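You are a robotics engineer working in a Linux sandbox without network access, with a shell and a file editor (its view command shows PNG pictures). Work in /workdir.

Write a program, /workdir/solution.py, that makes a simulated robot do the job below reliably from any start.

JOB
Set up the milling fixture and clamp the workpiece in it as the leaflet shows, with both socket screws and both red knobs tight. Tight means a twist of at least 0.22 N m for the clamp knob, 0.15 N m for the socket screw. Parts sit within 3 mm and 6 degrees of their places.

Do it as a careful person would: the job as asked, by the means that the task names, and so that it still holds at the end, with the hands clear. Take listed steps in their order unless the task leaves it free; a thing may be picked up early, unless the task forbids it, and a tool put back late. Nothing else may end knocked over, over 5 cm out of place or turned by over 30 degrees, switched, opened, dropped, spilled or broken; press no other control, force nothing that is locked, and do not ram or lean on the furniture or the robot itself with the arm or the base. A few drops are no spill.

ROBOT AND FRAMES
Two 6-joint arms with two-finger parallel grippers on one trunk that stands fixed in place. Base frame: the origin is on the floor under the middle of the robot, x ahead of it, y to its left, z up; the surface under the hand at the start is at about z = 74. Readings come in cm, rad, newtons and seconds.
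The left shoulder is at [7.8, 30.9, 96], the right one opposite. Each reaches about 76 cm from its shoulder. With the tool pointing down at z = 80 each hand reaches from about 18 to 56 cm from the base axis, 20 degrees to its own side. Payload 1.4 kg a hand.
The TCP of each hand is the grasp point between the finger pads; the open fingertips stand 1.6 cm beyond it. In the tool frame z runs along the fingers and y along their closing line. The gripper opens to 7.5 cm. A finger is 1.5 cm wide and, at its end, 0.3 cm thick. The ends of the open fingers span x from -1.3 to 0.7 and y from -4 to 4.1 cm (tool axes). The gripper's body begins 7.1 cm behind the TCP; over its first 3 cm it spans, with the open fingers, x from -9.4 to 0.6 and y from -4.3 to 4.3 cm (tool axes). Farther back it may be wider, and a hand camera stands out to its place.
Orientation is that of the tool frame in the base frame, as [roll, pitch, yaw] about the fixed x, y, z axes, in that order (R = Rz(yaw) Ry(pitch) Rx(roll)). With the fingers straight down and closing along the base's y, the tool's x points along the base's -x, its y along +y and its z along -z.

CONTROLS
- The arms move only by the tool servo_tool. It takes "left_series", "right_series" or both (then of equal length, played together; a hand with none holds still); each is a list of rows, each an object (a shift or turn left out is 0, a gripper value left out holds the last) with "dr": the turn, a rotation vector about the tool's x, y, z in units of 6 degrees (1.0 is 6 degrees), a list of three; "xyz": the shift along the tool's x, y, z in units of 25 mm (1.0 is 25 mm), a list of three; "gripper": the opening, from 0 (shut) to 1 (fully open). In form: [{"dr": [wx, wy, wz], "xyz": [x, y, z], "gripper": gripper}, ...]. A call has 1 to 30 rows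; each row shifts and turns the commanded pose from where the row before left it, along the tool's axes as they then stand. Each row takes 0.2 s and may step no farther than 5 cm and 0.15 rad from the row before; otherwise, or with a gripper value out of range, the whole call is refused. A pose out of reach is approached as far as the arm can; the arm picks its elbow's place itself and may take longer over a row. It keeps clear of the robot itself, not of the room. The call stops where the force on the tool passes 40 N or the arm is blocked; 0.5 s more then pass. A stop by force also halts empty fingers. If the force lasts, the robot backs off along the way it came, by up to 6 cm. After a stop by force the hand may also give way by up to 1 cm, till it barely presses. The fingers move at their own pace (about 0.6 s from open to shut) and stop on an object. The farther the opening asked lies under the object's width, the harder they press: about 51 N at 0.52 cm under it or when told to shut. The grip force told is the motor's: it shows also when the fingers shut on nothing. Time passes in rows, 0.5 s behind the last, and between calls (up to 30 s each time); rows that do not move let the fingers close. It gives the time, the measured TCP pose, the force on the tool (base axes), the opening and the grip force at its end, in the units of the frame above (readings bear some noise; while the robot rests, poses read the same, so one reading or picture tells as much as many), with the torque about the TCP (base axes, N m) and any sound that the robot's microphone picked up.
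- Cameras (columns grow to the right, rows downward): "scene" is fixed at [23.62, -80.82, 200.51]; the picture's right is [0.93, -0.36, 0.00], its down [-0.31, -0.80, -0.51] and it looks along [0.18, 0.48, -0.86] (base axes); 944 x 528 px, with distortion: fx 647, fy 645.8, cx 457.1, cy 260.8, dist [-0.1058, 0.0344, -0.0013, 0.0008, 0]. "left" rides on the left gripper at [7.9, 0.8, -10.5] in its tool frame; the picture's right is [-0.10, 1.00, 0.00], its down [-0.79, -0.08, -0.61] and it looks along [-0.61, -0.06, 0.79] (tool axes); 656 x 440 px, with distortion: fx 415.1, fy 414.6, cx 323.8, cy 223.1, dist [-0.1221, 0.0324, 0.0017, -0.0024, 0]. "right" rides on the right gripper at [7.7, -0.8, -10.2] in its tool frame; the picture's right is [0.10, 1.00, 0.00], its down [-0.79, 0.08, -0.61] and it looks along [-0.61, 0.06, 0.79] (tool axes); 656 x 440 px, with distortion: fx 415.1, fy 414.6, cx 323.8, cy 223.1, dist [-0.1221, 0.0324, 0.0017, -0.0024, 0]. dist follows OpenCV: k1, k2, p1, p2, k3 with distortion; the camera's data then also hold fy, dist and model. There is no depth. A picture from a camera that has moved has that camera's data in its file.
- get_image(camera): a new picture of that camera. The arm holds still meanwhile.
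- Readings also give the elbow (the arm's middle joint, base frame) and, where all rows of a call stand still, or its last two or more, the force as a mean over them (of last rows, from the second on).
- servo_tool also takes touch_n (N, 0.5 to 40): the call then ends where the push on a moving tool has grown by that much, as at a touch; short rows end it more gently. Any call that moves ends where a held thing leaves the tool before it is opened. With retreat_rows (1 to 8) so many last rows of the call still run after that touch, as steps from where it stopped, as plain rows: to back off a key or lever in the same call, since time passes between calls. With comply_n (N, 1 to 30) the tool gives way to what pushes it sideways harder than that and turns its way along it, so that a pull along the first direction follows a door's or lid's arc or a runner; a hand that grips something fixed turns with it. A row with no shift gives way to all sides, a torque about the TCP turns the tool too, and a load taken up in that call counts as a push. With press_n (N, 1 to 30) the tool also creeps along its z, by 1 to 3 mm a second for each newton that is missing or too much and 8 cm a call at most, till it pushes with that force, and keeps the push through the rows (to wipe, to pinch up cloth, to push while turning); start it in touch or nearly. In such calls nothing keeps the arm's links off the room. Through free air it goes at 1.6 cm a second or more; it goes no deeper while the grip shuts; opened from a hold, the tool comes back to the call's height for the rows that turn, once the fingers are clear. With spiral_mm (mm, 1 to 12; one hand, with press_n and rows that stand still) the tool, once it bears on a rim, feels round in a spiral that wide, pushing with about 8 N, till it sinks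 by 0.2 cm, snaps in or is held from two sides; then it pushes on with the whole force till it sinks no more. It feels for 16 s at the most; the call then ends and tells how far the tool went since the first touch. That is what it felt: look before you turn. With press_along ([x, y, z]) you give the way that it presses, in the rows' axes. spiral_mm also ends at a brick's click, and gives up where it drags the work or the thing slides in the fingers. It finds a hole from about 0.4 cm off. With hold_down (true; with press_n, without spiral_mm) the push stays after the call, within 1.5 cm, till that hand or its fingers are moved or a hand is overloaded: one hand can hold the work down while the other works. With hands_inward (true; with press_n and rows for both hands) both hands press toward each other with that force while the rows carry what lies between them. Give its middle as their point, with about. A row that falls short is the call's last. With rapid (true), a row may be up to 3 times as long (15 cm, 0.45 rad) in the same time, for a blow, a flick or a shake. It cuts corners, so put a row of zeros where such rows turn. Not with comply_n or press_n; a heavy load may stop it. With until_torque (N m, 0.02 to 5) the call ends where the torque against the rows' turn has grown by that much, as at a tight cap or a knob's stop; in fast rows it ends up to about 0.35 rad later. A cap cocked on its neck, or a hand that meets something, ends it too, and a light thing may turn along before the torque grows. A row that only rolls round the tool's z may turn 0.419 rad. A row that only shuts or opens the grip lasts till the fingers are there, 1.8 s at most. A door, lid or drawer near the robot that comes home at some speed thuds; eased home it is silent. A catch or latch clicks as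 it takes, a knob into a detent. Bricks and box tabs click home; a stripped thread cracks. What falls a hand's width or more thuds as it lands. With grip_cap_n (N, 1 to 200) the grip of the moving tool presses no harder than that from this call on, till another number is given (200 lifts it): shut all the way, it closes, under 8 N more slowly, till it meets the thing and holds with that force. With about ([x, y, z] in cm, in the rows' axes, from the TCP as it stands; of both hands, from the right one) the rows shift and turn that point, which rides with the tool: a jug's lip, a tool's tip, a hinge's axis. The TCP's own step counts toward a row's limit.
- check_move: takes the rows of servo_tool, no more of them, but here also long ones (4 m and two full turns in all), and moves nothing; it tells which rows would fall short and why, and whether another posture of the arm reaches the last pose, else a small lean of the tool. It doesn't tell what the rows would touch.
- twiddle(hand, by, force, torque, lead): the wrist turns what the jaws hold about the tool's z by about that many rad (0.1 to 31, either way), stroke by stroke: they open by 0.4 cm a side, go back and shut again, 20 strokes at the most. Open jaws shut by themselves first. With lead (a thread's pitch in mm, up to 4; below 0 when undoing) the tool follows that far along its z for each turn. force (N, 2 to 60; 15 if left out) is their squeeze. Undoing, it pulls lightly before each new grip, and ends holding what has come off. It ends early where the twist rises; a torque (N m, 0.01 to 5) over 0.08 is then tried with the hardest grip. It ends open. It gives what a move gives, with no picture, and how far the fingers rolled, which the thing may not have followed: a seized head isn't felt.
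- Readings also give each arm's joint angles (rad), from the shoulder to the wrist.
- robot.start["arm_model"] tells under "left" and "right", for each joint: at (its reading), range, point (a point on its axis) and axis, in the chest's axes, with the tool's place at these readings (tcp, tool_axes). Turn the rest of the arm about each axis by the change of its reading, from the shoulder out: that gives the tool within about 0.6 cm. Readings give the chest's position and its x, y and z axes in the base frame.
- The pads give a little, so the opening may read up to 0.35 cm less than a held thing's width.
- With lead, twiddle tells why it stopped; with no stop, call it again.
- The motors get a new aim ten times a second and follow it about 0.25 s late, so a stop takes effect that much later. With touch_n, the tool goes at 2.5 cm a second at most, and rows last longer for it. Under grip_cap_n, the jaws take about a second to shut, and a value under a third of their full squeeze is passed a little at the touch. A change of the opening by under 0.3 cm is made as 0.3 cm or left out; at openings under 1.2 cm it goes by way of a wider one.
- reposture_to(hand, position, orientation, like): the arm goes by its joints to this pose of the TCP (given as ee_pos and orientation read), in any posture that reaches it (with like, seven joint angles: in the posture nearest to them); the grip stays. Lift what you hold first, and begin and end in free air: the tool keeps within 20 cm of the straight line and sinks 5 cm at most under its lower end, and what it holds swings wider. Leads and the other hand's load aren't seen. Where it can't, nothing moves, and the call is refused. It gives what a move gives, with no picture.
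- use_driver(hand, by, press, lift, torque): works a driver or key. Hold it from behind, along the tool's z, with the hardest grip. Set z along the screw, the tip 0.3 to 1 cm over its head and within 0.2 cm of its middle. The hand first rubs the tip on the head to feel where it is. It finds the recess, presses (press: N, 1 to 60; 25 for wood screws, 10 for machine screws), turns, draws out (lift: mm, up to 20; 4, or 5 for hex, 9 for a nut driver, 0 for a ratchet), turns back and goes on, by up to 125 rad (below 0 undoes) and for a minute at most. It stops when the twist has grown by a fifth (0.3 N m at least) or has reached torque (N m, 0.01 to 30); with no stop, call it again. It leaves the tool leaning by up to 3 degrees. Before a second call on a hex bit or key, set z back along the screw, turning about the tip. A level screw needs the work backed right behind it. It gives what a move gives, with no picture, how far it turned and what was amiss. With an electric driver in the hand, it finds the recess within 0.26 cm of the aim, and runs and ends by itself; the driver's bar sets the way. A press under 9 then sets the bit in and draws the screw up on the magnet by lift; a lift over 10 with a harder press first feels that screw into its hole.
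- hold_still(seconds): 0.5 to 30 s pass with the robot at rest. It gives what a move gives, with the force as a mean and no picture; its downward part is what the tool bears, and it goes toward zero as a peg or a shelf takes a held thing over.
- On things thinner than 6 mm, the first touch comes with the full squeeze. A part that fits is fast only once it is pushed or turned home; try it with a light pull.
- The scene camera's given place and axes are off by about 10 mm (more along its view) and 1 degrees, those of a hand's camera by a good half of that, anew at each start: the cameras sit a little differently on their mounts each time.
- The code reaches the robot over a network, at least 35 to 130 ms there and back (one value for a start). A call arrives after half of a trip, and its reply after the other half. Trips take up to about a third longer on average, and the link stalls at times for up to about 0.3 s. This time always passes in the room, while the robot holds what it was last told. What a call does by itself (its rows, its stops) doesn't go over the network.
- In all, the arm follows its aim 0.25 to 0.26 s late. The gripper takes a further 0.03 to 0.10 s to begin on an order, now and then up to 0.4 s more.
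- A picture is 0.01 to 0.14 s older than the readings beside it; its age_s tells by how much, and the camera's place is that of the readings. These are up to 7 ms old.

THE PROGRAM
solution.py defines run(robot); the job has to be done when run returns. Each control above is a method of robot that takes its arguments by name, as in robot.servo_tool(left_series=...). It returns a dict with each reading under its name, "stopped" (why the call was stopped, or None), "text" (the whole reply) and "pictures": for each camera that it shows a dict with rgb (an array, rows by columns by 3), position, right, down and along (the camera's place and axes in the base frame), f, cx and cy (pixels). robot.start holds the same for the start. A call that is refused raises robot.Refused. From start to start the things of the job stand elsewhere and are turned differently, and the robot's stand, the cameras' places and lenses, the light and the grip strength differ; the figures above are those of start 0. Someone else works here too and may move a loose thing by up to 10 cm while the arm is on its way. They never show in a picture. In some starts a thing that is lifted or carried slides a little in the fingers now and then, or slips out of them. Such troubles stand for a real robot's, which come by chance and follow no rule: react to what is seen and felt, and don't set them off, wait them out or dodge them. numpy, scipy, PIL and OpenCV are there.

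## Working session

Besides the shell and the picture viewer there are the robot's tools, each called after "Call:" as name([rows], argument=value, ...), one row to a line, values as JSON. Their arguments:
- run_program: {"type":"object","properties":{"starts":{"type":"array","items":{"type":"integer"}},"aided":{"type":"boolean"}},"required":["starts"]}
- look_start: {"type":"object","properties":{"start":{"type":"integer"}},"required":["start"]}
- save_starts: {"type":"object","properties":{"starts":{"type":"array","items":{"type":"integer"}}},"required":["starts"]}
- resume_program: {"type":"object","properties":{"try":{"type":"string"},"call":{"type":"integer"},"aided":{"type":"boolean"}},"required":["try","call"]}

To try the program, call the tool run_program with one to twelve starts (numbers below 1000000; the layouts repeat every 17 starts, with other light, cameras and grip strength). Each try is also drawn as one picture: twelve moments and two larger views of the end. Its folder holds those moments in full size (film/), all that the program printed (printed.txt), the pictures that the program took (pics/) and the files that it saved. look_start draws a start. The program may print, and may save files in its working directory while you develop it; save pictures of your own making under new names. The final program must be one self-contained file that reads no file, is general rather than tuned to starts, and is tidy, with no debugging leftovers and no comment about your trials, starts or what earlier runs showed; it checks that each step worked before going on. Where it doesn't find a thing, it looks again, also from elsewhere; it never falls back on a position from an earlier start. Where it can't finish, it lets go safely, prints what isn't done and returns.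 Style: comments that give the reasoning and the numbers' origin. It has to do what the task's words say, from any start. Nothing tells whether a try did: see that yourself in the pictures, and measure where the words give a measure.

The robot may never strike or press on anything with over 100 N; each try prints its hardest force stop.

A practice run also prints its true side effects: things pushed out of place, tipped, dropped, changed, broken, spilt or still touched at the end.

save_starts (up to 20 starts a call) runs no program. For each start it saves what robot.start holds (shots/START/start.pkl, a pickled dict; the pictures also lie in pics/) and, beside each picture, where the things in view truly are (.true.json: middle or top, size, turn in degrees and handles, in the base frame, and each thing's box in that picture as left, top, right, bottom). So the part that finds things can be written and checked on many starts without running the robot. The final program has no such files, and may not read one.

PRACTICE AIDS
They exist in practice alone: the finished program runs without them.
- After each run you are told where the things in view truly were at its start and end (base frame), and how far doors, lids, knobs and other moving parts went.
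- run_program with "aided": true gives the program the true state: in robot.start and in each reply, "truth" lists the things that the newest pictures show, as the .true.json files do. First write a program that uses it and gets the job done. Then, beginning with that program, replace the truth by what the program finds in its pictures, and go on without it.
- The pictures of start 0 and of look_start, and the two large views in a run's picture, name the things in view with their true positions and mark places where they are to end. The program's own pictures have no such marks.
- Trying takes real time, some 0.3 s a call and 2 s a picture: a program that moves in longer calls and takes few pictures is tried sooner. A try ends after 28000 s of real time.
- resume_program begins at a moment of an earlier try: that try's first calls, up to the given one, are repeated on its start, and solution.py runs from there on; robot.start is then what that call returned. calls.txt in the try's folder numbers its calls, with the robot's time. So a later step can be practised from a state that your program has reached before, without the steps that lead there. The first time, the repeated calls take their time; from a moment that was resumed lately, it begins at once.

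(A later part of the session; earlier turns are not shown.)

```bash
cd /workdir && wc -l dev/src/* && cat dev/src/80_hands*
```

```text
   111 dev/src/00_head.py
    99 dev/src/10_chain.py
   257 dev/src/20_arm.py
   176 dev/src/30_view.py
   245 dev/src/40_shapes.py
   146 dev/src/50_calib.py
   238 dev/src/55_fit.py
   136 dev/src/60_find.py
    77 dev/src/70_plan.py
   135 dev/src/72_grips.py
   233 dev/src/75_cell.py
   301 dev/src/78_moves.py
   379 dev/src/80_hands.py
   123 dev/src/85_turn.py
   181 dev/src/90_job.py
  2837 total
# --------------------------------------------------------------------------- taking and placing parts

def nearest_twin(shape, T, like):
    """Of the poses that look like T, the one that is turned least from `like`."""
    if shape.folds and not (shape is KNOB and T[2, 3] > 4):     # on its stud a knob may be turned anyhow
        copies = twins(shape, T)
        return copies[(copies[:, :3, :3] * like[:3, :3]).sum((1, 2)).argmax()]
    axis = np.cross(like[:3, 2], T[:3, 2])
    return pose(T[:3, 3], rot(unit(axis) * np.arctan2(norm(axis), like[:3, 2] @ T[:3, 2])) @ like[:3, :3])


def levelled(thing):
    """The thing's pose, turned about its middle into the nearest way in which it can rest."""
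    R = thing.T[:3, :3]
    if thing.shape.folds:
        up = max((rest[2] for rest in thing.shape.rests), key=lambda up: up @ R[2])
    else:
        height = min((rest[2, 2] for rest in thing.shape.rests), key=lambda z: abs(z - R[2, 2]))
        up = np.r_[unit(R[2, :2]) * np.sqrt(max(1 - height ** 2, 0)), height]
    axis = np.cross(R @ up, EZ)
    return about(thing.middle, rot(unit(axis) * np.arcsin(min(norm(axis), 1)))) @ thing.T


def at_height(view, thing, z):
    """A fitted thing's pose, levelled and moved along the line of sight till its underside is at z.

    Under 20 degrees, the line of sight is too flat to go by.
    """
    sight, up = unit(thing.middle - view.camera[:3, 3]), z + thing.shape.middle[2] - thing.middle[2]
    return shifted(levelled(thing), level(sight[:2] * up * sight[2] / max(sight[2] ** 2, .12), up))


def block_hole(block, seat):
    """The block's hole that belongs to a screw's seat, as the block lies."""
    holes = apply(block.T, level(np.array(BLOCK.holes)[:, :2]))
    return holes[norm(holes - seat.T[:3, 3]).argmin(), :2]


def swept(place, tool, angles):
    """A tool pose turned about the upright axis through a place."""
    return np.array([about(place, R) for R in turn(2, angles)]) @ tool


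def believable(shape):
    """The least quality of a true fit; bare steel shows poorly."""
    return .33 if shape.colour == "steel" else .45


class Hands(Cell):
    """Takes loose parts and puts them down or into their seats."""

    def __init__(self, robot):
        super().__init__(robot)
        self.marks = list(self.studs)       # the things whose places are exact

    def others(self, thing):
        return [other for other in self.things if other is not thing]

    def register(self, view, near, guide=None):
        """Mend a view on the fixed things or, if it is given, on a loose guide alone."""
        marks = [guide] if guide else self.marks
        return register(view, marks, [other for other in self.others(self.plate) if other not in marks], near, not guide)

    def sight(self, view, thing):
        """The quality and the best fit of a loose thing in a close view."""
        if self.plate.distance(thing.middle[None])[0] < 5:
            self.register(view, thing.middle)
        others = self.others(thing)
        fits = recognise(view, thing, 2, support(thing.middle, others), others)
        LOG('sight', thing.shape.name, view.arm.side, DEV['plan'], f'lean {np.degrees(np.arccos(-view.tool[2,2])):.0f}', 'q', np.array([f[0] for f in fits[:3]]), 'off', fits[0][1].middle - thing.middle, view=view, things=[fits[0][1]])
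        quality, seen = fits[0]
        if seen.shape is SCREW and seen.T[2, 2] < .5 and unit(view.camera[:3, 3] - seen.middle) @ seen.T[:3, 2] > .85:
            seen.T = seen.T @ pose(-.3 * EZ)        # seen head on and from so flat an angle, it looks that much too near
        return quality, seen

    def reach_down(self, arm, T):
        """From over a grip's pose, bring the open fingers down round the part."""
        tips = apply(T, [[0, 0, 1.3]])[0]
        now = lambda: apply(arm.tool(), [[0, 0, 1.3]])[0]
        over = shifted(T, EZ * (now()[2] - tips[2] - .4))
        for _ in range(3):
            if norm(gap(over, arm.tool())[:2]) > .25:
                arm.slide(over)
        arm.slide(shifted(T, .8 * EZ))
        arm.poise(T, tips, .6, .11, .05)
        for _ in range(3):
            if now()[2] > tips[2] + .12:
                arm.lower(now(), tips[2] - .05)

    def find_again(self, move):
        """Look at a move's thing from over its grip; gives the grip's pose, or None if the plan no longer holds."""
        arm, thing, shape = move.arm, move.thing, move.thing.shape
        over = shifted(move.start @ move.grip, hover(shape, thing.T) * EZ)
        self.approach(arm, over)
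        quality, seen = self.sight(arm.look(), thing)
        if quality < believable(shape):     # from so near, much of it may be out of the picture
            quality, seen = self.sight(self.close_look(thing.middle, min(shape.radius, 5)), thing)
            if quality < believable(shape):
                self.ghosts.append(thing)
                self.look_for(thing)
                return None
            self.approach(arm, over)
        planned, thing.T = thing.T, levelled(seen)
        start = nearest_twin(shape, thing.T, planned) @ inv(planned) @ move.start
        off, T = gap(start, move.start), start @ move.grip
        if norm(off[:3]) < 1 and norm(off[3:]) < .2 and arm.slack(arm.angles(T)) > .015:
            return T
        arm.failures.append(move.start @ move.grip)     # so that it isn't always seen from this side
        return None

    def take(self, move):
        """Pick a move's thing up; tells whether the hand has it."""
        arm, shape = move.arm, move.thing.shape
        self.spread(arm, move.width + move.gape)
        if (T := self.find_again(move)) is None:
            return False
        # What is taken by its two ends is met a little lower, lest a finger ride over its shank.
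        self.reach_down(arm, shifted(T, -.25 * EZ * (move.width == shape.height)))
        miss = gap(inv(T) @ arm.tool(), np.eye(4))
        arm.grip(0)
        LOG('  grip miss', miss[:3], 'opening', arm.opening)
        askew = not shape.folds and abs(move.start[2, 2]) < .9 and .4 < arm.opening < move.width - .5
        if askew or move.width - .5 < arm.opening < move.width + .45:
            arm.held, arm.width = move.thing, arm.opening if askew else move.width
            arm.grasp = inv(nudged(np.eye(4), miss * [1, 0, 1, 0, 1, 0])) @ inv(move.grip)
            if self.lift(arm):
                if askew:       # that still serves to bring it to a handier place
                    raise Trouble(f"the {shape.name} is held askew")
                return True
            arm.held = None
        arm.failures.append(T)
        arm.grip(max(arm.opening, move.width) + .5)
        arm.grip(move.width + move.gape)
        self.rise(arm, hover(shape, move.start))
        return False

    def lift(self, arm):
        """Raise the gripped part; tells whether it came. One that a thread has caught is turned back a little."""
        start, axis = arm.tool(), arm.part()[:3, 3]
        is_up = lambda: arm.tool()[2, 3] > start[2, 3] + 1.2 or arm.held.shape not in (SCREW, KNOB)
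        self.rise(arm, 3.5)
        if not is_up():
            tools = swept(axis, shifted(start, .8 * EZ), np.linspace(0, .5, 6))
            way = arm.angles(tools)
            free = (arm.slack(way) > .02) & np.isfinite(cramp(arm, tools, hand_balls(arm.width), self.obstacles(arm)))
            arm.follow(way[:max(np.cumprod(free).sum(), 1)])
            self.rise(arm, 3)
            LOG('  unscrewed', free, arm.tool()[2, 3] - start[2, 3])
        if not (up := is_up()):
            arm.step(np.zeros(6))
        return up

    def shove(self, move):
        """Slide a move's thing over the table, and see where it has got to."""
        arm, thing = move.arm, move.thing
        self.spread(arm, move.width)
        if (T := self.find_again(move)) is None:
            return
        self.slid_from.append(thing.T)
        self.reach_down(arm, shifted(T, .3 * EZ))
        low = shifted(T, -move.press * EZ)
        if move.press:
            arm.lower(arm.tool()[:3, 3], low[2, 3])
        LOG('  pressed', gap(arm.tool(), T)[:3], arm.force)
        arm.goal = arm.angles(low)
        arm.follow(arm.line(shifted(low, move.stroke + unit(move.stroke) * move.press / 2), .5))
        LOG('  slid', move.stroke, gap(arm.tool(), T)[:3], arm.force, 'want', move.end[:2, 3], np.degrees(gap(move.end, move.start)[5]))
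        thing.T = move.end
        self.rise(arm, 4)
        quality, seen = self.sight(arm.look(), thing)
        if quality > believable(thing.shape) and thing.shape.radius < 3:
            thing.T = levelled(seen)
        else:
            self.look_for(thing)

    def inspect(self, arm, seat=None, guide=None, least=0.):
        """Look at the part in the hand and, over a seat, at the plate. Tips under `least` rad are passed over."""
        view, thing = arm.look(), arm.held
        thing.T = view.tool @ arm.grasp
        share, grasp = fit_in_hand(view, thing.shape, arm.grasp, in_front(view, thing, self.things))
        change = gap(grasp, arm.grasp) * [1, 1, 1, 57, 57, 57]
        if share > .4 and norm(gap(grasp, arm.grasp)[3:]) >= least:
            arm.grasp = grasp
        thing.T = view.tool @ arm.grasp
        fit = self.register(view, seat.at(seat.entry)[:3, 3], guide) if seat else (0, 0)
        thing.T = view.tool @ arm.grasp
        LOG(f'  hand {share:.2f}', change[[0, 2, 4]], f'reg {fit[0]} {fit[1]:.2f}', arm.shift, 'at', thing.T[:3, 3] - seat.at(seat.entry)[:3, 3] if seat else '', view=view, things=[thing] + ([guide] if guide else self.marks if seat else []))
        return view

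    def let_go(self, arm, height):
        """Open as wide as there is room for, so that the rising fingers don't brush the part."""
        thing, arm.held = arm.held, None
        arm.step(np.zeros(6))
        tool, things = shifted(arm.tool(), .3 * EZ)[None], self.obstacles(arm, [thing])
        gapes = [gape for gape in (2.2, 1.4) if cramp(arm, tool, hand_balls(min(arm.width + gape, FULL_OPENING)), things)[0] < 2]
        arm.grip(arm.width + .3)        # a part that is let go at once, under strain, jumps
        arm.grip(arm.width + max(gapes, default=LEAVE_GAPE))
        self.rise(arm, height)

    def lay_down(self, move):
        arm, thing = move.arm, move.thing
        self.approach(arm, shifted(move.end @ inv(arm.grasp), 1.3 * EZ))
        self.inspect(arm)
        end = nearest_twin(thing.shape, move.end, thing.T)
        arm.poise(end @ inv(arm.grasp), end[:3, 3], .8, .3, .1)
        arm.lower(arm.part()[:3, 3], end[2, 3] - .4)
        thing.T = arm.part()
        LOG('  laid', gap(thing.T, end))
        thing.T = shifted(levelled(thing), EZ * (end[2, 3] - thing.T[2, 3]))
        self.let_go(arm, hover(thing.shape, thing.T))

    def line_up(self, arm, seat, place, guide):
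        """Poise the held part over a place; it is looked at again if it had far to go."""
        # The camera may look along a screw; it then can't tell how far that sticks out, so the hand hovers higher.
        depth, height = (0, 1.3) if seat.shape is SCREW else (.1, .8)
        for _ in range(3):
            self.inspect(arm, seat, guide)
            before = arm.part()
            entry = nearest_twin(seat.shape, pose(level(place, seat.entry - depth), seat.T[:3, :3]), before)
            arm.poise(entry @ inv(arm.grasp), entry[:3, 3], height, yaw=.012 if seat.shape.folds in (1, 2) else .05)
            LOG('  poise', *DEV['poise'])
            moved = gap(arm.part(), before)
            if norm(moved[:2]) < .8 and norm(moved[3:]) < .07:
                return

    def sink(self, arm, seat):
        """Lower the poised part into its guide; tells whether it is down."""
        height = lambda: arm.part()[2, 3]
        inside = lambda: height() < max(seat.entry - .35, seat.release + .2)
        arm.lower(arm.part()[:3, 3], max(seat.entry - .7, seat.aim))
        # On a rim, the part is rubbed round till it finds its way; so it is where it jams.
        for size in (.03, .045):
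            LOG('  probe', arm.part()[:3, 3] - seat.at(seat.entry)[:3, 3], arm.force)
            if inside():
                break
            arm.wiggle(size)
        if not inside():
            return False
        if height() > seat.release + .15:
            arm.slide(shifted(arm.tool(), EZ * (seat.aim - height())), learn=False)
            for size in (.04, .07):
                LOG('  down', arm.part()[:3, 3] - seat.at(seat.release)[:3, 3], arm.force)
                if height() < seat.release + .3:
                    break
                arm.step(np.zeros(6))       # pressed hard, it would not stir
                arm.wiggle(size)
                arm.slide(shifted(arm.tool(), EZ * (seat.aim - height())), learn=False)
        # A part that slides up between the fingers feels the same as one that goes in.
        self.inspect(arm)
        return (height() < max(seat.entry - min(1, (seat.entry - seat.release) / 2), seat.release + .45)
                and (seat.shape is BLOCK or norm((arm.part() - seat.T)[:2, 3]) < .55))

    def sink_screw(self, arm, seat, place):
        """Let the poised screw down into the block's hole at `place`; tells whether it may drop from there.

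        It is never pressed: it would tip in the fingers, and the loose block with it. So it goes
        down by stairs, the wrist taking back the slant of each.
        """
        tip = lambda: arm.part()[:3, 3]

        def stair(place):
            aim = level(place, max(tip()[2] - .25, seat.release))
            arm.poise(shifted(arm.tool(), aim - tip()), aim, 0, .08, .2)
            arm.lower(tip(), max(tip()[2] - .6, seat.release))
            LOG('  stair', DEV['poise'][0], tip() - level(seat.T[:2, 3]), arm.force, BOTH(seat))

        arm.lower(tip(), seat.entry - .5)
        LOG('  probe', tip() - level(seat.T[:2, 3]), arm.force, BOTH(seat))
        heights = [seat.entry, seat.entry, tip()[2]]
        while seat.release + .3 < heights[-1] < heights[-3] - .2:
            stair(place)
            heights.append(tip()[2])
        if heights[-1] > seat.entry - .55:
            # It stands on the block's top, which tells how far it truly sticks out of the fingers.
            arm.grasp = arm.grasp @ pose(EZ * np.clip(seat.entry - heights[-1], -.7, .5))
            return False
        for _ in range(3):      # deep in the block, it can draw that to its place
            self.inspect(arm, seat, least=.12)      # with the shank hidden, its fit is 4 degrees unsure
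            if norm((tip() - seat.T[:3, 3])[:2]) < .17 or tip()[2] > seat.entry - .5:
                break
            stair(seat.T[:2, 3])
        return arm.part()[2, 2] > .97 and tip()[2] < seat.entry - .7

    def square_up(self, arm, seat):
        """Nothing guides the block, so it is set down anew till a picture shows it in its place."""
        for _ in range(3):
            self.inspect(arm, seat)
            goal = nearest_twin(BLOCK, seat.T, arm.part())
            off = gap(arm.part(), goal)
            LOG('  square', off[:3], np.degrees(off[5]))
            if norm(off[:2]) < .15 and abs(off[5]) < rad(2):
                return
            self.rise(arm, 1)
            arm.poise(goal @ inv(arm.grasp), goal[:3, 3], .8, yaw=.012)
            arm.lower(arm.part()[:3, 3], seat.aim)

    def insert(self, move, guide):
        """Bring the held part down into its seat and let it go; a screw goes through the block, its `guide`."""
        arm, thing, seat = move.arm, move.thing, move.seat
        place = block_hole(guide, seat) if guide else seat.T[:2, 3]
        over = seat.entry + (2 if seat.shape is SCREW else 1.4)
        self.approach(arm, shifted(move.end, level(place, over) - move.end[:3, 3]) @ inv(arm.grasp))
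        for offset in (0, 0, .25, -.25, .45):       # cm along the line of sight, which the camera judges worst
            aim = place + offset * unit((arm.tool() @ arm.eye)[:2, 3] - place)
            self.line_up(arm, seat, aim, guide)
            if self.sink_screw(arm, seat, aim) if guide else self.sink(arm, seat):
                break
            self.rise(arm, max(over - .3 - arm.part()[2, 3], .5))
        else:
            raise Trouble(f"the {thing.shape.name} won't go in")
        if seat.shape is BLOCK:
            self.square_up(arm, seat)
        thing.T = nearest_twin(thing.shape, seat.at(seat.start), arm.part())
        self.let_go(arm, seat.entry - seat.release + 2)
        if guide: LOG('  let go', BOTH(seat))

    def put_aside(self, arm):
        """Lay the held part on the table, wherever its grip allows."""
        move = Move(arm.held, arm.part(), arm, inv(arm.grasp), arm.width, None)
        for _, move.end in landings(self, move)[:100:10]:
            try:
                return self.lay_down(move)
            except Dropped:
                raise
            except Trouble:
                if not arm.held:
                    return
        raise Trouble(f"there is nowhere to put the {move.thing.shape.name}")

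    def is_seated(self, thing, felt=True):
        """Whether pictures show the thing in its seat: one from where the hand is, in doubt two more.

        It is fitted at the seat's height, so one that stands too high shows as shifted. A guided
        part is either in its guide or far off; the block's screws will draw it the last bit. What
        wasn't `felt` to go in is seen aslant only: from above, an empty hole looks much like it.
        """
        shape, others, T, recognised = thing.shape, self.others(thing), thing.T, False
        for elevation in (1.4, 1.3, 1.2) if shape is BLOCK else (None, 1., .7) if felt else (1., .7):
            view = self.close_look(thing.middle, min(shape.radius, 4), elevation) if elevation else self.working.look()
            self.register(view, thing.middle)
            quality, seen = recognise(view, Thing(shape, T), 0, (), others)[0]
            seen.T = at_height(view, seen, T[2, 3])
            off = gap(nearest_twin(shape, seen.T, T), T)
            LOG('  check', quality, off[:2], np.degrees(off[5]), view=view, things=[seen])
            if quality > believable(shape):
                thing.T = seen.T if shape in (BLOCK, STRAP) else T
                if norm(off[:2]) < (.35 if shape is BLOCK else .45) and (abs(off[5]) < rad(3.5) or shape.folds not in (1, 2)):
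                    return True
                thing.T, recognised = seen.T, True
        if recognised or not felt or shape.colour not in ("steel", "black"):
            return False
        # If pictures show it nowhere else either, it is merely hard to see.
        found = [other for other in self.look_for(thing) if other.shape is shape]
        if all(norm(other.middle - thing.middle) < 1.5 for other in found):
            self.things = [other for other in self.things if other not in found] + [thing]
            return True
        return False

    def locate_block(self, block):
        """See where the block lies on the plate, as work on a screw may push it; tells whether it lies there at all."""
        for elevation in (1.4, 1.2):
            view = self.close_look(block.middle, 4, elevation)
            self.register(view, block.middle)
            quality, seen = recognise(view, block, 2, [0], self.others(block))[0]
            LOG('  block', quality, seen.T[:2, 3] - TAPPED_HOLES.mean(0), seen.T[2, 2], view=view, things=[seen])
            if quality > believable(BLOCK) and seen.T[2, 2] > .9:
                block.T = at_height(view, seen, 0)
                return True
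        self.look_for(block)
        return False

    def look_for(self, thing):
        """Forget a thing that isn't where it was, and search as far as it may have been moved or have rolled."""
        self.things.remove(thing)
        known = len(self.things)
        self.search(thing.middle, 12)
        return self.things[known:]
```

```bash
cd /workdir && cat dev/src/90_job*
```

```text
# --------------------------------------------------------------------------- the job

class Job(Turner):
    def __init__(self, robot):
        super().__init__(robot)
        self.seats = [seat for step in leaflet_steps() for seat in step]
        DEV['cell'] = self
        self.done = []                      # the seats whose parts are in and, if threaded, tight

    def loose(self, shape):
        return [thing for thing in self.things if thing.shape is shape and all(seat.part is not thing for seat in self.seats)]

    def astray(self, shape):
        """The loose things of a kind that are on the plate."""
        return [thing for thing in self.loose(shape) if self.plate.distance(thing.middle[None])[0] < thing.middle[2] + .1]

    def look_around(self):
        views = self.get_bearings()
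        KEEP('views', (self, views))
        self.things.append(find_leaflet(views))
        self.things += survey(views, self.things, TABLE_MIDDLE, TABLE_HALF)
        self.surveyed = True

    def next_move(self, seat, attempt):
        """A move toward filling a seat, or None. What can hardly be gripped where it lies is slid elsewhere first."""
        # What lies on the plate is in the way there, so it goes first.
        for shape in PARTS:
            if shape is not seat.shape and (move := fetch(self, sources(self, self.astray(shape), np.inf))):
                return move
        for loose in (self.astray(seat.shape)[:1], self.loose(seat.shape)):
            for worst in (7 + attempt, np.inf) if loose else ():
                if (starts := sources(self, loose, worst)) and (move := plan(self, seat, starts) or fetch(self, starts)):
                    return move
                for thing in loose:
                    steady = thing.shape in FLAT or abs(thing.T[2, 2]) < .9        # what stands would topple
                    if np.isinf(worst) and thing.shape in PEGS and thing.T[2, 2] > .9 and (move := snatch(self, thing)):
                        return move
                    if (steady or np.isinf(worst)) and (move := slide_plan(self, thing)):
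                        return move
        return None

    def look_again(self, shape, everywhere):
        """Nothing of a kind is found or within reach: perhaps the pictures have misled."""
        for thing in self.loose(shape):
            self.look_for(thing)
        if everywhere or not self.loose(shape):
            self.search(TABLE_MIDDLE, 70)
        if not self.loose(shape):
            self.ghosts = []

    def carry_out(self, move):
        """Make a move; tells whether that has filled its seat."""
        arm, thing = move.arm, move.thing
        try:
            try:
                if isinstance(move, Slide):
                    self.shove(move)
                elif self.take(move):
                    if not move.seat:
                        self.lay_down(move)
                    else:
                        self.insert(move, self.seats[0].part if thing.shape is SCREW else None)
                        return self.is_seated(thing)
            except Dropped:
                raise
            except Trouble as trouble:
                LOG('TROUBLE', trouble)
                arm.failures.append((move.end if arm.held else move.start) @ move.grip)
                self.rise(arm, 2)
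                if arm.held:
                    self.put_aside(arm)
        except Dropped as trouble:
            LOG('TROUBLE', trouble)
            thing.T, arm.held = arm.part(), None
            self.rise(arm, 3)
            arm.grip(move.width + move.gape)
            if move.seat and norm((thing.T - move.seat.T)[:2, 3]) < 1:      # it may have fallen into its place
                thing.T = nearest_twin(thing.shape, move.seat.at(move.seat.start), thing.T)
                if self.is_seated(thing, felt=False):
                    return True
            self.look_for(thing)
        return False

    def fill(self, seat):
        looks = 0
        for attempt in range(32):
            if not (move := self.next_move(seat, attempt)):
                if (looks := looks + 1) > 4:
                    raise Trouble(f"the {seat.shape.name} is " + ("out of reach" if self.loose(seat.shape) else "not found"))
                self.look_again(seat.shape, looks > 2)
                continue
            if self.carry_out(move):
                seat.part = move.thing
                if seat.shape in (PIN, BUTTON, POST, WORKPIECE):
                    self.marks.append(move.thing)
            if seat.shape is SCREW and move.seat and not self.block_is_usable():
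                raise Upset("the setting block doesn't stay in its place")
            if seat.part:
                return
        raise Trouble(f"the {seat.shape.name} couldn't be fitted")

    def block_is_usable(self):
        """Whether each screw that is in goes through the block, and the others could draw it to its place."""
        return self.locate_block(self.seats[0].part) and all(
            norm(block_hole(self.seats[0].part, seat) - seat.T[:2, 3]) < (.7 if seat.part else 2) for seat in self.seats[1:3])

    def mount_block(self):
        """The block and both screws. The second one's thread is started: it keeps the block from swinging with the first."""
        for _ in range(4):
            try:
                for seat in self.seats[:3]:
                    if not seat.part:
                        checkpoint(self, seat.shape.name)
                        self.fill(seat)
                if not seat.caught:
                    checkpoint(self, 'catch')
                    self.tighten(seat, home=False)
                return
            except Upset as trouble:
                LOG('TROUBLE', trouble)
                for seat in self.seats[:3]:
                    seat.part = None
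        raise Trouble("the setting block doesn't stay in its place")

    def tighten(self, seat, home=True):
        """Screw a seat's part in, a little or `home`. One whose thread doesn't catch is set in anew."""
        for last in (False, False, False, True):
            try:
                return self.screw_in(seat, home)
            except Trouble as trouble:
                LOG('TROUBLE', trouble)
                if last:
                    raise
                self.rise(self.working, 3)
            if not seat.caught:
                part, seat.part = seat.part, None
                if seat.shape is SCREW and not self.block_is_usable():
                    raise Upset("the setting block doesn't stay in its place")
                self.look_for(part)
                self.fill(seat)

    def work(self):
        """The leaflet's steps, in their order."""
        self.mount_block()
        for seat in self.seats:
            if seat in self.done:
                continue
            if not seat.part:
                checkpoint(self, seat.shape.name)
                self.fill(seat)
            if seat.shape in TIGHT:
                checkpoint(self, 'turn')
                self.tighten(seat)
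            self.done.append(seat)

    def stand_clear(self):
        """Put down what a hand still holds, and take the hand away from the work."""
        if arm := self.working:
            with contextlib.suppress(Trouble, self.robot.Refused):
                if arm.held:
                    self.put_aside(arm)
            with contextlib.suppress(Trouble, self.robot.Refused):
                self.park(arm)

    def report(self):
        missing = [("tighten" if seat.part else "fit") + " the " + seat.shape.name for seat in self.seats
                   if seat not in self.done and (not seat.part or seat.shape in TIGHT)]
        print("Not done: " + ", ".join(missing) if missing else "The fixture is set up and the workpiece is clamped.")


def run(robot):
    job = Job(robot)
    try:
        job.look_around()
        job.work()
    except Exception as trouble:        # whatever it is, the hands have to let go and get clear
        LOG(traceback.format_exc()[-900:])
        print("Giving up:", trouble)
    checkpoint(job, 'end')
    job.stand_clear()
    job.report()
```

```bash
cd /workdir && cat dev/src/55_fit* && cat dev/src/85_turn* && grep -n "bevel" dev/src/*
```

```text
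# --------------------------------------------------------------------------- fitting a shape to pictures

def shown_edges(picture, thing, others=()):
    """The thing's edges that a picture should show: points, pixels, normals and lengths (px)."""
    camera = picture.camera
    edges = thing.shape.outline(apply(inv(thing.T), [camera[:3, 3]])[0])
    X, seen = apply(thing.T, edges[:, :3]), inv(camera) @ thing.T
    at = picture.pixels(apply(seen, edges[:, :3]))
    step = picture.pixels(apply(seen, edges[:, :3] + edges[:, 3:6])) - at
    shown = sample(picture.open, at, cv2.INTER_NEAREST) > 0
    for other in others:
        shown &= ~other.hides(camera[:3, 3], X)
    return X[shown], at[shown], unit(step[shown])[:, ::-1] * [-1, 1], norm(step[shown])


def in_front(picture, thing, others):
    """Those of the other things that may hide some of a thing."""
    sight = np.linspace(thing.middle, picture.camera[:3, 3], 25)
    return [other for other in others if other is not thing and other.distance(sight).min() < thing.shape.radius + .5]


def hidden(picture, z, things):
    """The pixels at which one of the things stands before the height z."""
    mask = picture.covered(things) > 0
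    X = picture.on_level(np.argwhere(mask)[:, ::-1], z)
    mask[mask] = np.any([thing.hides(picture.camera[:3, 3], X) for thing in things], 0)
    return mask


def edge_field(image, table):
    """Two layers: the edges' doubled direction, at full length where they are clear."""
    dx, dy = (cv2.Sobel(image, cv2.CV_32F, *order, scale=1 / 8) for order in ((1, 0), (0, 1)))
    xx, yy, xy = (dx * dx).sum(2), (dy * dy).sum(2), (dx * dy).sum(2)
    return (np.dstack([xx - yy, 2 * xy]) / (xx + yy + (.045 * table.mean()) ** 2)[..., None]).astype(np.float32)


def doubled(normals):
    return np.stack([normals[..., 0] ** 2 - normals[..., 1] ** 2, 2 * normals[..., 0] * normals[..., 1]], -1)


def features(patch, colour):
    """Three layers: the edge field and the colour's mask."""
    table = patch.view.arm.table
    inner = cv2.erode(patch.open.view(np.uint8), np.ones((3, 3), np.uint8))
    # Shadows pass for black too, so that colour counts the more the darker it is.
    worth = np.clip(1.6 - 3.5 * (patch.image / table).mean(2), 0, 1) if colour == "black" else 1.
    layers = np.dstack([edge_field(cv2.GaussianBlur(patch.image, (0, 0), .7), table),
                        np.where(coloured(patch.image, table, colour), worth, -1)])
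    return (layers * inner[..., None]).astype(np.float32)


def likeness(patch, layers, thing, reach, others, clear):
    """How well the picture fits the thing (1 at best), for each shift of up to `reach` pixels."""
    _, at, normals, length = shown_edges(patch, thing, others)
    template = np.zeros_like(layers)
    column, row = np.round(at).astype(int).T
    np.add.at(template[..., :2], (row, column), doubled(normals) * length[:, None] * .5 / (length.sum() + 10))
    seen = inv(patch.camera) @ thing.T
    own = patch.paint([apply(seen, piece.points) for piece in thing.shape.pieces if piece.colour == thing.shape.colour])
    whole = patch.covered([thing])
    around = cv2.dilate(own, np.ones((7, 7), np.uint8)) > cv2.dilate(own, np.ones((3, 3), np.uint8))
    inside = own > patch.paint([apply(seen, [x, y, thing.shape.height] + r * circle(12)) for x, y, r in thing.shape.holes])
    for mask, sign in ((inside & clear, 1), (around & clear & (whole == 0), -1)):
        template[..., 2] += mask * (sign * .25 / (mask.sum() + 5))
    return cv2.matchTemplate(layers, np.ascontiguousarray(template[reach:-reach, reach:-reach]), cv2.TM_CCORR)


def best_match(views, shape, poses, reach, others=(), plane=np.eye(3), slop=.25):
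    """Which of the poses, shifted by up to `reach` cm in a plane, fits the views best.

    The poses lie near one another. The views may disagree by `slop` cm. Gives the score and the thing.
    """
    step = shape.radius / 16
    things = [Thing(shape, T) for T in poses]
    frame = pose(np.mean([thing.middle for thing in things], 0), plane)
    pixels, spread = int(reach / step) + 1, np.ones((2 * int(slop / step + .5) + 1,) * 2, np.uint8)
    scores = 0
    for view in views:
        steepness = max(unit(view.camera[:3, 3] - frame[:3, 3]) @ plane[:, 2], .5)
        patch = Patch(view, frame, reach + 1.3 * shape.radius / steepness, step)
        layers, hiding = features(patch, shape.colour), in_front(view, things[0], others)
        clear = ~hidden(patch, apply(poses[0], shape.points)[:, 2].max() - .4, hiding)
        maps = [likeness(patch, layers, thing, pixels, hiding, clear) for thing in things]
        scores = scores + np.array([.9 * cv2.dilate(m, spread) + .1 * cv2.GaussianBlur(m, (0, 0), 2) for m in maps])
    which, row, column = np.unravel_index(scores.argmax(), scores.shape)
    return scores.max() / len(views), Thing(shape, shifted(poses[which], plane @ [column - pixels, pixels - row, 0] * step))


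def facing(view, place):
    """Axes whose z points from a place to the camera."""
    z = unit(view.camera[:3, 3] - place)
    x = unit(np.cross(z, view.camera[:3, 1]))
    return np.c_[x, np.cross(z, x), z]


def fit_edges(picture, thing, freedom, reaches, others=()):
    """Move a thing until its edges lie on those in a picture.

    The columns of `freedom` (6 x n) are the nudges about its middle that it is likely to need.
    Gives the share of its edges that agree.
    """
    start, pivot, amounts = thing.T, thing.middle, np.zeros(freedom.shape[1])
    camera = picture.camera
    for reach in reaches:
        X, at, normals, length = shown_edges(picture, thing, others)
        if len(X) < 8:
            return 0
        offset, height = find_edges(picture.image, at, normals, np.zeros((len(X), 3)), reach)
        weight = np.minimum(length / 6, 1) * np.clip(height / 10 - .4, 0, 1) / (1 + (offset * 2 / reach) ** 2) ** 2 * 9 / reach ** 2
        J = edge_rows(picture, camera, X, normals, thing.middle) @ freedom
        amounts = amounts + np.linalg.solve(J.T * weight @ J + np.eye(len(amounts)), J.T @ (weight * offset) - amounts)
        nudge = freedom @ amounts
        thing.T = shifted(about(pivot, rot(nudge[3:])) @ start, nudge[:3])
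    return length @ ((abs(offset) < .9) & (height > 7)) / length.sum()


def refine(view, thing, freedom, others=()):
    """Fit a thing that `best_match` has placed; gives the share of its edges that agree."""
    coarse = max(thing.shape.radius / 8 * view.focal[0] / norm(view.camera[:3, 3] - thing.middle), 5)
    return fit_edges(view, thing, freedom, np.r_[np.geomspace(coarse, 2, 10).round(), 2, 2], in_front(view, thing, others))


def register(view, marks, others, near, plate=True):
    """Mend a close view's pose on the plate and on `marks`, things whose places are exact.

    Edges count the more the closer they are to the point `near`. Each view starts from the
    calibration alone, or errors along the line of sight would add up.
    """
    former, view.mend = view.mend, np.eye(4)
    camera = view.camera
    eye = camera[:3, 3]
    edges = [(PLATE_EDGES, None)] * plate
    for mark in marks:
        own = mark.shape.outline(apply(inv(mark.T), [eye])[0])
        edges.append((np.c_[apply(mark.T, own[:, :3]), unit(own[:, 3:6]) @ mark.T[:3, :3].T, 0 * own[:, :3]], mark))
    edges = np.vstack([own[~np.any([other.hides(eye, own[:, :3] + slack) for other in (*marks, *others)
                                    if other is not mark for slack in .12 * circle(4)], axis=0)] for own, mark in edges])
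    edges = edges[view.shows(edges[:, :3]) & (edges[:, 2] > -.05)]
    # First the shift across the line of sight is searched for, as the calibration may be 8 mm off here.
    X, steps = apply(inv(camera), edges[:, :3]), np.arange(-.9, .91, .045)
    normals = unit(view.project(edges[:, :3] + .01 * edges[:, 3:6]) - view.pixels(X))[:, ::-1] * [-1, 1]
    shifts = corners(steps, steps, [0]) @ (camera[:3, :3].T @ facing(view, near)).T
    field = cv2.GaussianBlur(edge_field(view.image, view.arm.table) * view.open[..., None], (0, 0), 1)
    weight = 1 / (1 + (norm(edges[:, :3] - near) / 8) ** 2)
    score = (sample(field, view.pixels(X - shifts[:, None])) * doubled(normals)).sum(2) @ weight
    shift = shifts[(score * (1 - .3 * norm(shifts) ** 2)).argmax()]
    camera, _, good, share = fit_camera(view, camera @ pose(shift), edges, (4, 4, 3, 3, 2, 2), .12)
    view.mend = camera @ inv(view.camera) if good > 25 and share > .3 else former
    view.arm.shift = near - apply(inv(view.mend), [near])[0]
    return good, share


def wrong_end(view, thing, others):
    """Whether a button or a post is fitted end for end. Bare steel shows poorly against the table, but well on the collar.

    The middle of the collar's face differs from its rim by over 0.9 in log colour where the shank is, else by under 0.6.
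    """
    eye = apply(inv(thing.T), [view.camera[:3, 3]])[0]
    z, ring, colours = 1.2 if eye[2] < 1.2 else thing.shape.height, circle(16), []
    for points in (.25 * ring, .64 * ring[ring @ eye >= 0]):
        X = apply(thing.T, points + z * EZ)
        shown = view.shows(X) & ~np.any([other.hides(view.camera[:3, 3], X) for other in others], 0)
        if shown.mean() < .5 or abs(unit(eye - z * EZ)[2]) < .3:
            return False
        colours.append(np.median(sample(view.image, view.project(X[shown])), 0) + .1 * view.arm.table)
    contrast = norm(np.log(colours[0] / colours[1]))
    return contrast < .4 if eye[2] < 1.2 else contrast > .75


ON_TABLE = np.diag([.6, .6, .15, .02, .02, .12])        # how far a resting thing's fit may yet move


def recognise(view, thing, reach, heights, others):
    """The best fits of a thing: about as it is thought to lie, and in each way that it can lie within `reach` cm.

    Gives (quality, thing) pairs, best first; the quality is the mean of the match and of the
    share of edges that agree.
    """
    shape, plane, fits = thing.shape, facing(view, thing.middle), []
    lifts = [z - apply(thing.T, shape.points)[:, 2].min() for z in heights]
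    searches = [([shifted(thing.T, EZ * next((lift for lift in lifts if abs(lift) < .5), 0))], .5)]
    searches += [([shape.resting(R, level(thing.middle[:2], z)) for R in shape.attitudes(rests=[rest])], reach)
                 for rest, z in itertools.product(shape.rests, heights)]
    for poses, reach in searches:
        score, seen = best_match([view], shape, poses, reach, others, plane, 0)
        # It was shifted across the line of sight; along that line it gets back to its height.
        sight = seen.middle - view.camera[:3, 3]
        seen.T = shifted(seen.T, sight * np.clip((poses[0][2, 3] - seen.T[2, 3]) / min(sight[2], -1), -.3, .3))
        if score > .2:
            turns = rad([-10, -5, 0, 5, 10] if shape.folds or abs(seen.T[2, 2]) < .9 else [0])
            score, seen = best_match([view], shape, [about(seen.middle, R) @ seen.T for R in turn(2, turns)], .3, others, plane, 0)
            score += refine(view, seen, ON_TABLE, others)
            sight, rise = seen.middle - view.camera[:3, 3], seen.T[2, 3] - poses[0][2, 3]
            seen.T = shifted(seen.T, sight * (np.clip(rise, -.25, .25) - rise) / min(sight[2], -5))
        # Most things stand. A screw seen from above looks much the same at any height, but nothing is inside another thing.
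        buried = any((other.distance(apply(seen.T, shape.skin)) < -.4).mean() > .3 for other in others if fits)
        stays = not fits and thing.middle[2] > 0
        if shape in (BUTTON, POST):
            flips = wrong_end(view, seen, in_front(view, seen, others))
        else:       # straight from above, a glaring face may pass for the other end
            flips = plane[2, 2] > .93 and seen.T[2, 2] * thing.T[2, 2] < -.9
        fits.append((score / 2 - .04 * (shape is not SCREW and seen.T[2, 2] < .9) - .3 * (buried or flips) + .06 * stays, seen))
    return sorted(fits, key=lambda fit: -fit[0])


def fit_in_hand(view, shape, grasp, others=()):
    """Where a part sits between the fingers; the pads leave it only their own plane to move in.

    Gives the share of its edges that agree, and its pose in the tool frame.
    """
    tool = view.tool
    whole, shown = (shown_edges(view, Thing(shape, tool @ grasp), things)[3].sum() for things in ((), others))
    if shown < max(.4 * whole, 115):        # a few edges fit anywhere; a screw seen end on has about 75 px
        return 0, grasp
    x, y, z = tool[:3, :3].T
    pivot = tool[:3, 3] + z
    across = np.cross(y, unit(pivot - view.camera[:3, 3]))
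    field = cv2.GaussianBlur(edge_field(view.image, view.arm.table) * view.open[..., None], (0, 0), 1)
    freedom = np.zeros((6, 5))
    freedom[:3, :3], freedom[3:, 3], freedom[3:, 4] = np.c_[.15 * x, .03 * y, .15 * z], .05 * y, .005 * z
    steps, fits = np.arange(-.8, .81, .04), []
    for angle in rad(np.arange(-30, 31, 5)):
        thing = Thing(shape, about(pivot, rot(y * angle)) @ tool @ grasp)
        X, _, normals, length = shown_edges(view, thing, others)
        found = (sample(field, view.project(X + steps[:, None, None] * across)) * doubled(normals)).sum(2)
        score = found @ length / (length.sum() + 10) * (1 - .4 * abs(steps))
        thing.T = shifted(thing.T, steps[score.argmax()] * across)
        fits.append((score.max() * (1 - .5 * abs(angle)), angle, thing))
    rated = []
    for _, angle, thing in sorted(fits, key=lambda fit: -fit[0] - (abs(fit[1]) < .01))[:4]:
        share = fit_edges(view, thing, freedom, (5, 4, 4, 3, 3, 2, 2, 2), others)
        change = gap(thing.T, tool @ grasp)
        # Parts seldom tip in the fingers.
        doubt = .15 * (norm(change[3:]) > .07) + .3 * norm(change[3:]) + .05 * norm(change[:3])
        rated.append((share - doubt, share, inv(tool) @ thing.T))
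    return max(rated, key=lambda fit: fit[0])[1:]


# --------------------------------------------------------------------------- screwing down

PITCH = .125                                # M8
TURNS = {SCREW: 4, KNOB: 5.8}               # from the thread's start till the part bears
TIGHT = {SCREW: .15, KNOB: .22}             # N m, as the task asks
RUNNING = .06                               # N m that the wrist's own friction shows while it rolls
WIDEST = {SCREW: 1.3, KNOB: 3.6}
HEADINGS = rad(np.arange(180, -180, -6))    # clockwise, seen from above


def turning_grip(place, lean):
    """A tool pose on the upright axis through a place, with the lowest finger corner at its height."""
    R = attitude(0, lean)
    T = pose(place - R @ [np.clip(lean * .7, -.3, .3), 0, 1.2], R)
    return shifted(T, EZ * (place[2] - apply(T, [[.7 if lean >= 0 else -.7, 0, 1.6]])[0, 2]))


def longest_run(good):
    """The first and last heading of the longest stretch over which `good` holds; it is circular."""
    first = good.argmin()
    runs = [list(run) for ok, run in itertools.groupby(range(first, first + len(good)), lambda k: good[k % len(good)]) if ok]
    return HEADINGS[0] + (HEADINGS[1] - HEADINGS[0]) * np.array(max(runs, key=len, default=[0]))[[0, -1]]


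class Turner(Hands):
    """Turns screws and knobs in strokes. The hand may lean: it swings round their axis as a whole."""

    def sweep(self, arm, seat, tool, drop=0.):
        """The headings between which the hand can swing round a seat's part, there and `drop` cm lower."""
        balls = hand_balls(WIDEST[seat.shape] + TAKE_GAPE, WIDEST[seat.shape] - .4 * (seat.shape is KNOB))
        tools = swept(seat.T[:3, 3], tool, HEADINGS)
        good = np.min([arm.slack(arm.angles(shifted(tools, z * EZ))) for z in (1.5, -drop)], 0) > .08
        if good.any():
            good[good] = cramp(arm, shifted(tools[good], -drop * EZ), balls, self.obstacles(arm, [seat.part])) < 2.5
        return longest_run(good)

    def best_sweep(self, seat, z, drop):
        """The arm, its first pose and the angle of the longest stroke, with the fingertips at the height z."""
        options = []
        for arm, lean in itertools.product(self.arms, rad(np.arange(-24, 43, 6))):
            tool = turning_grip(level(seat.T[:2, 3], z), lean)
            first, last = self.sweep(arm, seat, tool, drop)
            options.append(((first - last) * (1 - .4 * abs(lean - .1)) * (1 + .1 * (arm is self.working)),
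                            arm, swept(seat.T[:3, 3], tool, [first])[0], first - last))
        _, arm, tool, angle = max(options, key=lambda option: option[0])
        if angle < .3:
            raise Trouble(f"there is no room to turn the {seat.shape.name}")
        return arm, tool, angle

    def stroke(self, arm, seat, angle, press=0.):
        """Swing the hand clockwise round a seat, its aim `press` cm too low; gives the twists felt (N m).

        The robot's own stop on torque is misled by the arm's friction, so the twist is read
        between short pieces. It grows by 0.75 N m a radian once the part bears. Fingers slip
        on a screw's head at about 0.3 N m; a knob is left when it has 1.5 times what is asked.
        """
        place, tool, arm.goal = seat.T[:3, 3], shifted(arm.tool(), -press * EZ), arm.q
        done, twists = 0, [0]
        while done < angle - .05 and not (seat.shape is KNOB and twists[-1] > 1.5 * TIGHT[KNOB]):
            piece = min(angle - done, 2 if seat.turns < TURNS[seat.shape] - 1 else .4 if seat.shape is KNOB else .8)
            if arm.follow(arm.angles(swept(place, tool, -done - np.linspace(0, piece, int(piece / .115) + 2)[1:]))):
                break
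            done += piece
            seat.turns += seat.caught * piece / (2 * np.pi)
            twists.append(arm.torque[2] + np.cross(arm.tool()[:3, 3] - place, arm.force)[2] / 100 - RUNNING)
        return twists

    def catch(self, arm, seat, angle):
        """Turn the part in the hand a little, pressing it; a light pull then tells whether the thread has it."""
        start = arm.tool()
        self.stroke(arm, seat, angle, 1.5)
        before = arm.tool()
        arm.slide(shifted(before, .7 * EZ), learn=False)
        caught = arm.tool()[2, 3] < min(before[2, 3] + .25, start[2, 3] + .6)
        LOG('  pull', before[2, 3] - start[2, 3], arm.tool()[2, 3] - before[2, 3], arm.force, caught)
        arm.slide(shifted(before, -.1 * EZ), learn=False)
        if not caught:
            arm.lower(arm.tool()[:3, 3], start[2, 3] - .4)
        return caught

    def screw_in(self, seat, home):
        """Turn a seat's screw or knob till its thread has caught and, if it is to go `home`, on till it is tight."""
        shape, place = seat.shape, seat.T[:3, 3]
        # The fingertips follow the knob's rim down; at a screw they stay just over the block.
        z, drop = (seat.start + 1, seat.start - place[2]) if shape is KNOB else (BLOCK.height + .2, 0)
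        arm, first, angle = self.best_sweep(seat, z, drop)
        LOG('sweep', shape.name, arm.side, f'{np.degrees(angle):.0f} lean {np.degrees(np.arccos(-first[2,2])):.0f}')
        self.spread(arm, WIDEST[shape] + TAKE_GAPE)
        self.approach(arm, shifted(first, 2 * EZ))
        self.register(arm.look(), place + z * EZ)
        twists, misses = [0, 0], 0
        while True:
            tool = shifted(first, -min(seat.turns * PITCH, drop) * EZ)
            self.reach_down(arm, tool)
            held = -.7 < arm.grip(0) - WIDEST[shape] < .2
            swung = lambda: wrap(-gap(arm.tool(), tool)[5] - 2.5) + 2.5
            if held and not seat.caught:
                seat.caught = self.catch(arm, seat, min(angle, .8))
            if held and seat.caught:
                twists += (own := self.stroke(arm, seat, angle - swung()))
                LOG(f'  stroke {seat.turns:.1f} o {arm.opening:.2f}', np.array(own[1:]))
            misses += not (held and seat.caught and arm.opening > .5)
            twist = sorted(twists)[-1 if shape is KNOB else -2]     # slipping fingers give a rougher reading
            finished = twist > (1.5 if shape is KNOB else 1.3) * TIGHT[shape] if home else seat.caught
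            arm.step(np.zeros(6))
            if not seat.caught:
                arm.grip(WIDEST[shape] + .3)
            arm.grip(WIDEST[shape] + TAKE_GAPE)
            if finished or misses > 7 or seat.turns > 2 * TURNS[shape]:
                break
            self.rise(arm, .9)
            arm.follow(arm.angles(swept(place, shifted(tool, .9 * EZ), np.linspace(-swung(), 0, int(abs(swung()) / .125) + 2))))
            if not held:
                self.register(arm.look(), place + z * EZ)
        self.rise(arm, 3)
        if not seat.caught:
            raise Trouble(f"the {shape.name} doesn't catch its thread")
        if home:
            if twist < TIGHT[shape]:
                raise Trouble(f"the {shape.name} isn't tight")
            seat.part.T = seat.T


dev/src/40_shapes.py:135:    A `bevel` draws the edges that a picture shows inward.
dev/src/40_shapes.py:138:    def __init__(self, name, pieces, holes=(), folds=1, rests=(), colour=None, grams=0, bevel=0.):
dev/src/40_shapes.py:152:        edges[:, :3] -= bevel * (edges[:, 6:9] + edges[:, 9:])
dev/src/40_shapes.py:218:              folds=2, rests=[(90, 0)], bevel=.022)
dev/src/40_shapes.py:220:                  folds=2, bevel=.03, grams=280)        # the only part whose weight matters
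dev/src/40_shapes.py:223:              [(0, 0, .53)], bevel=.01)
```

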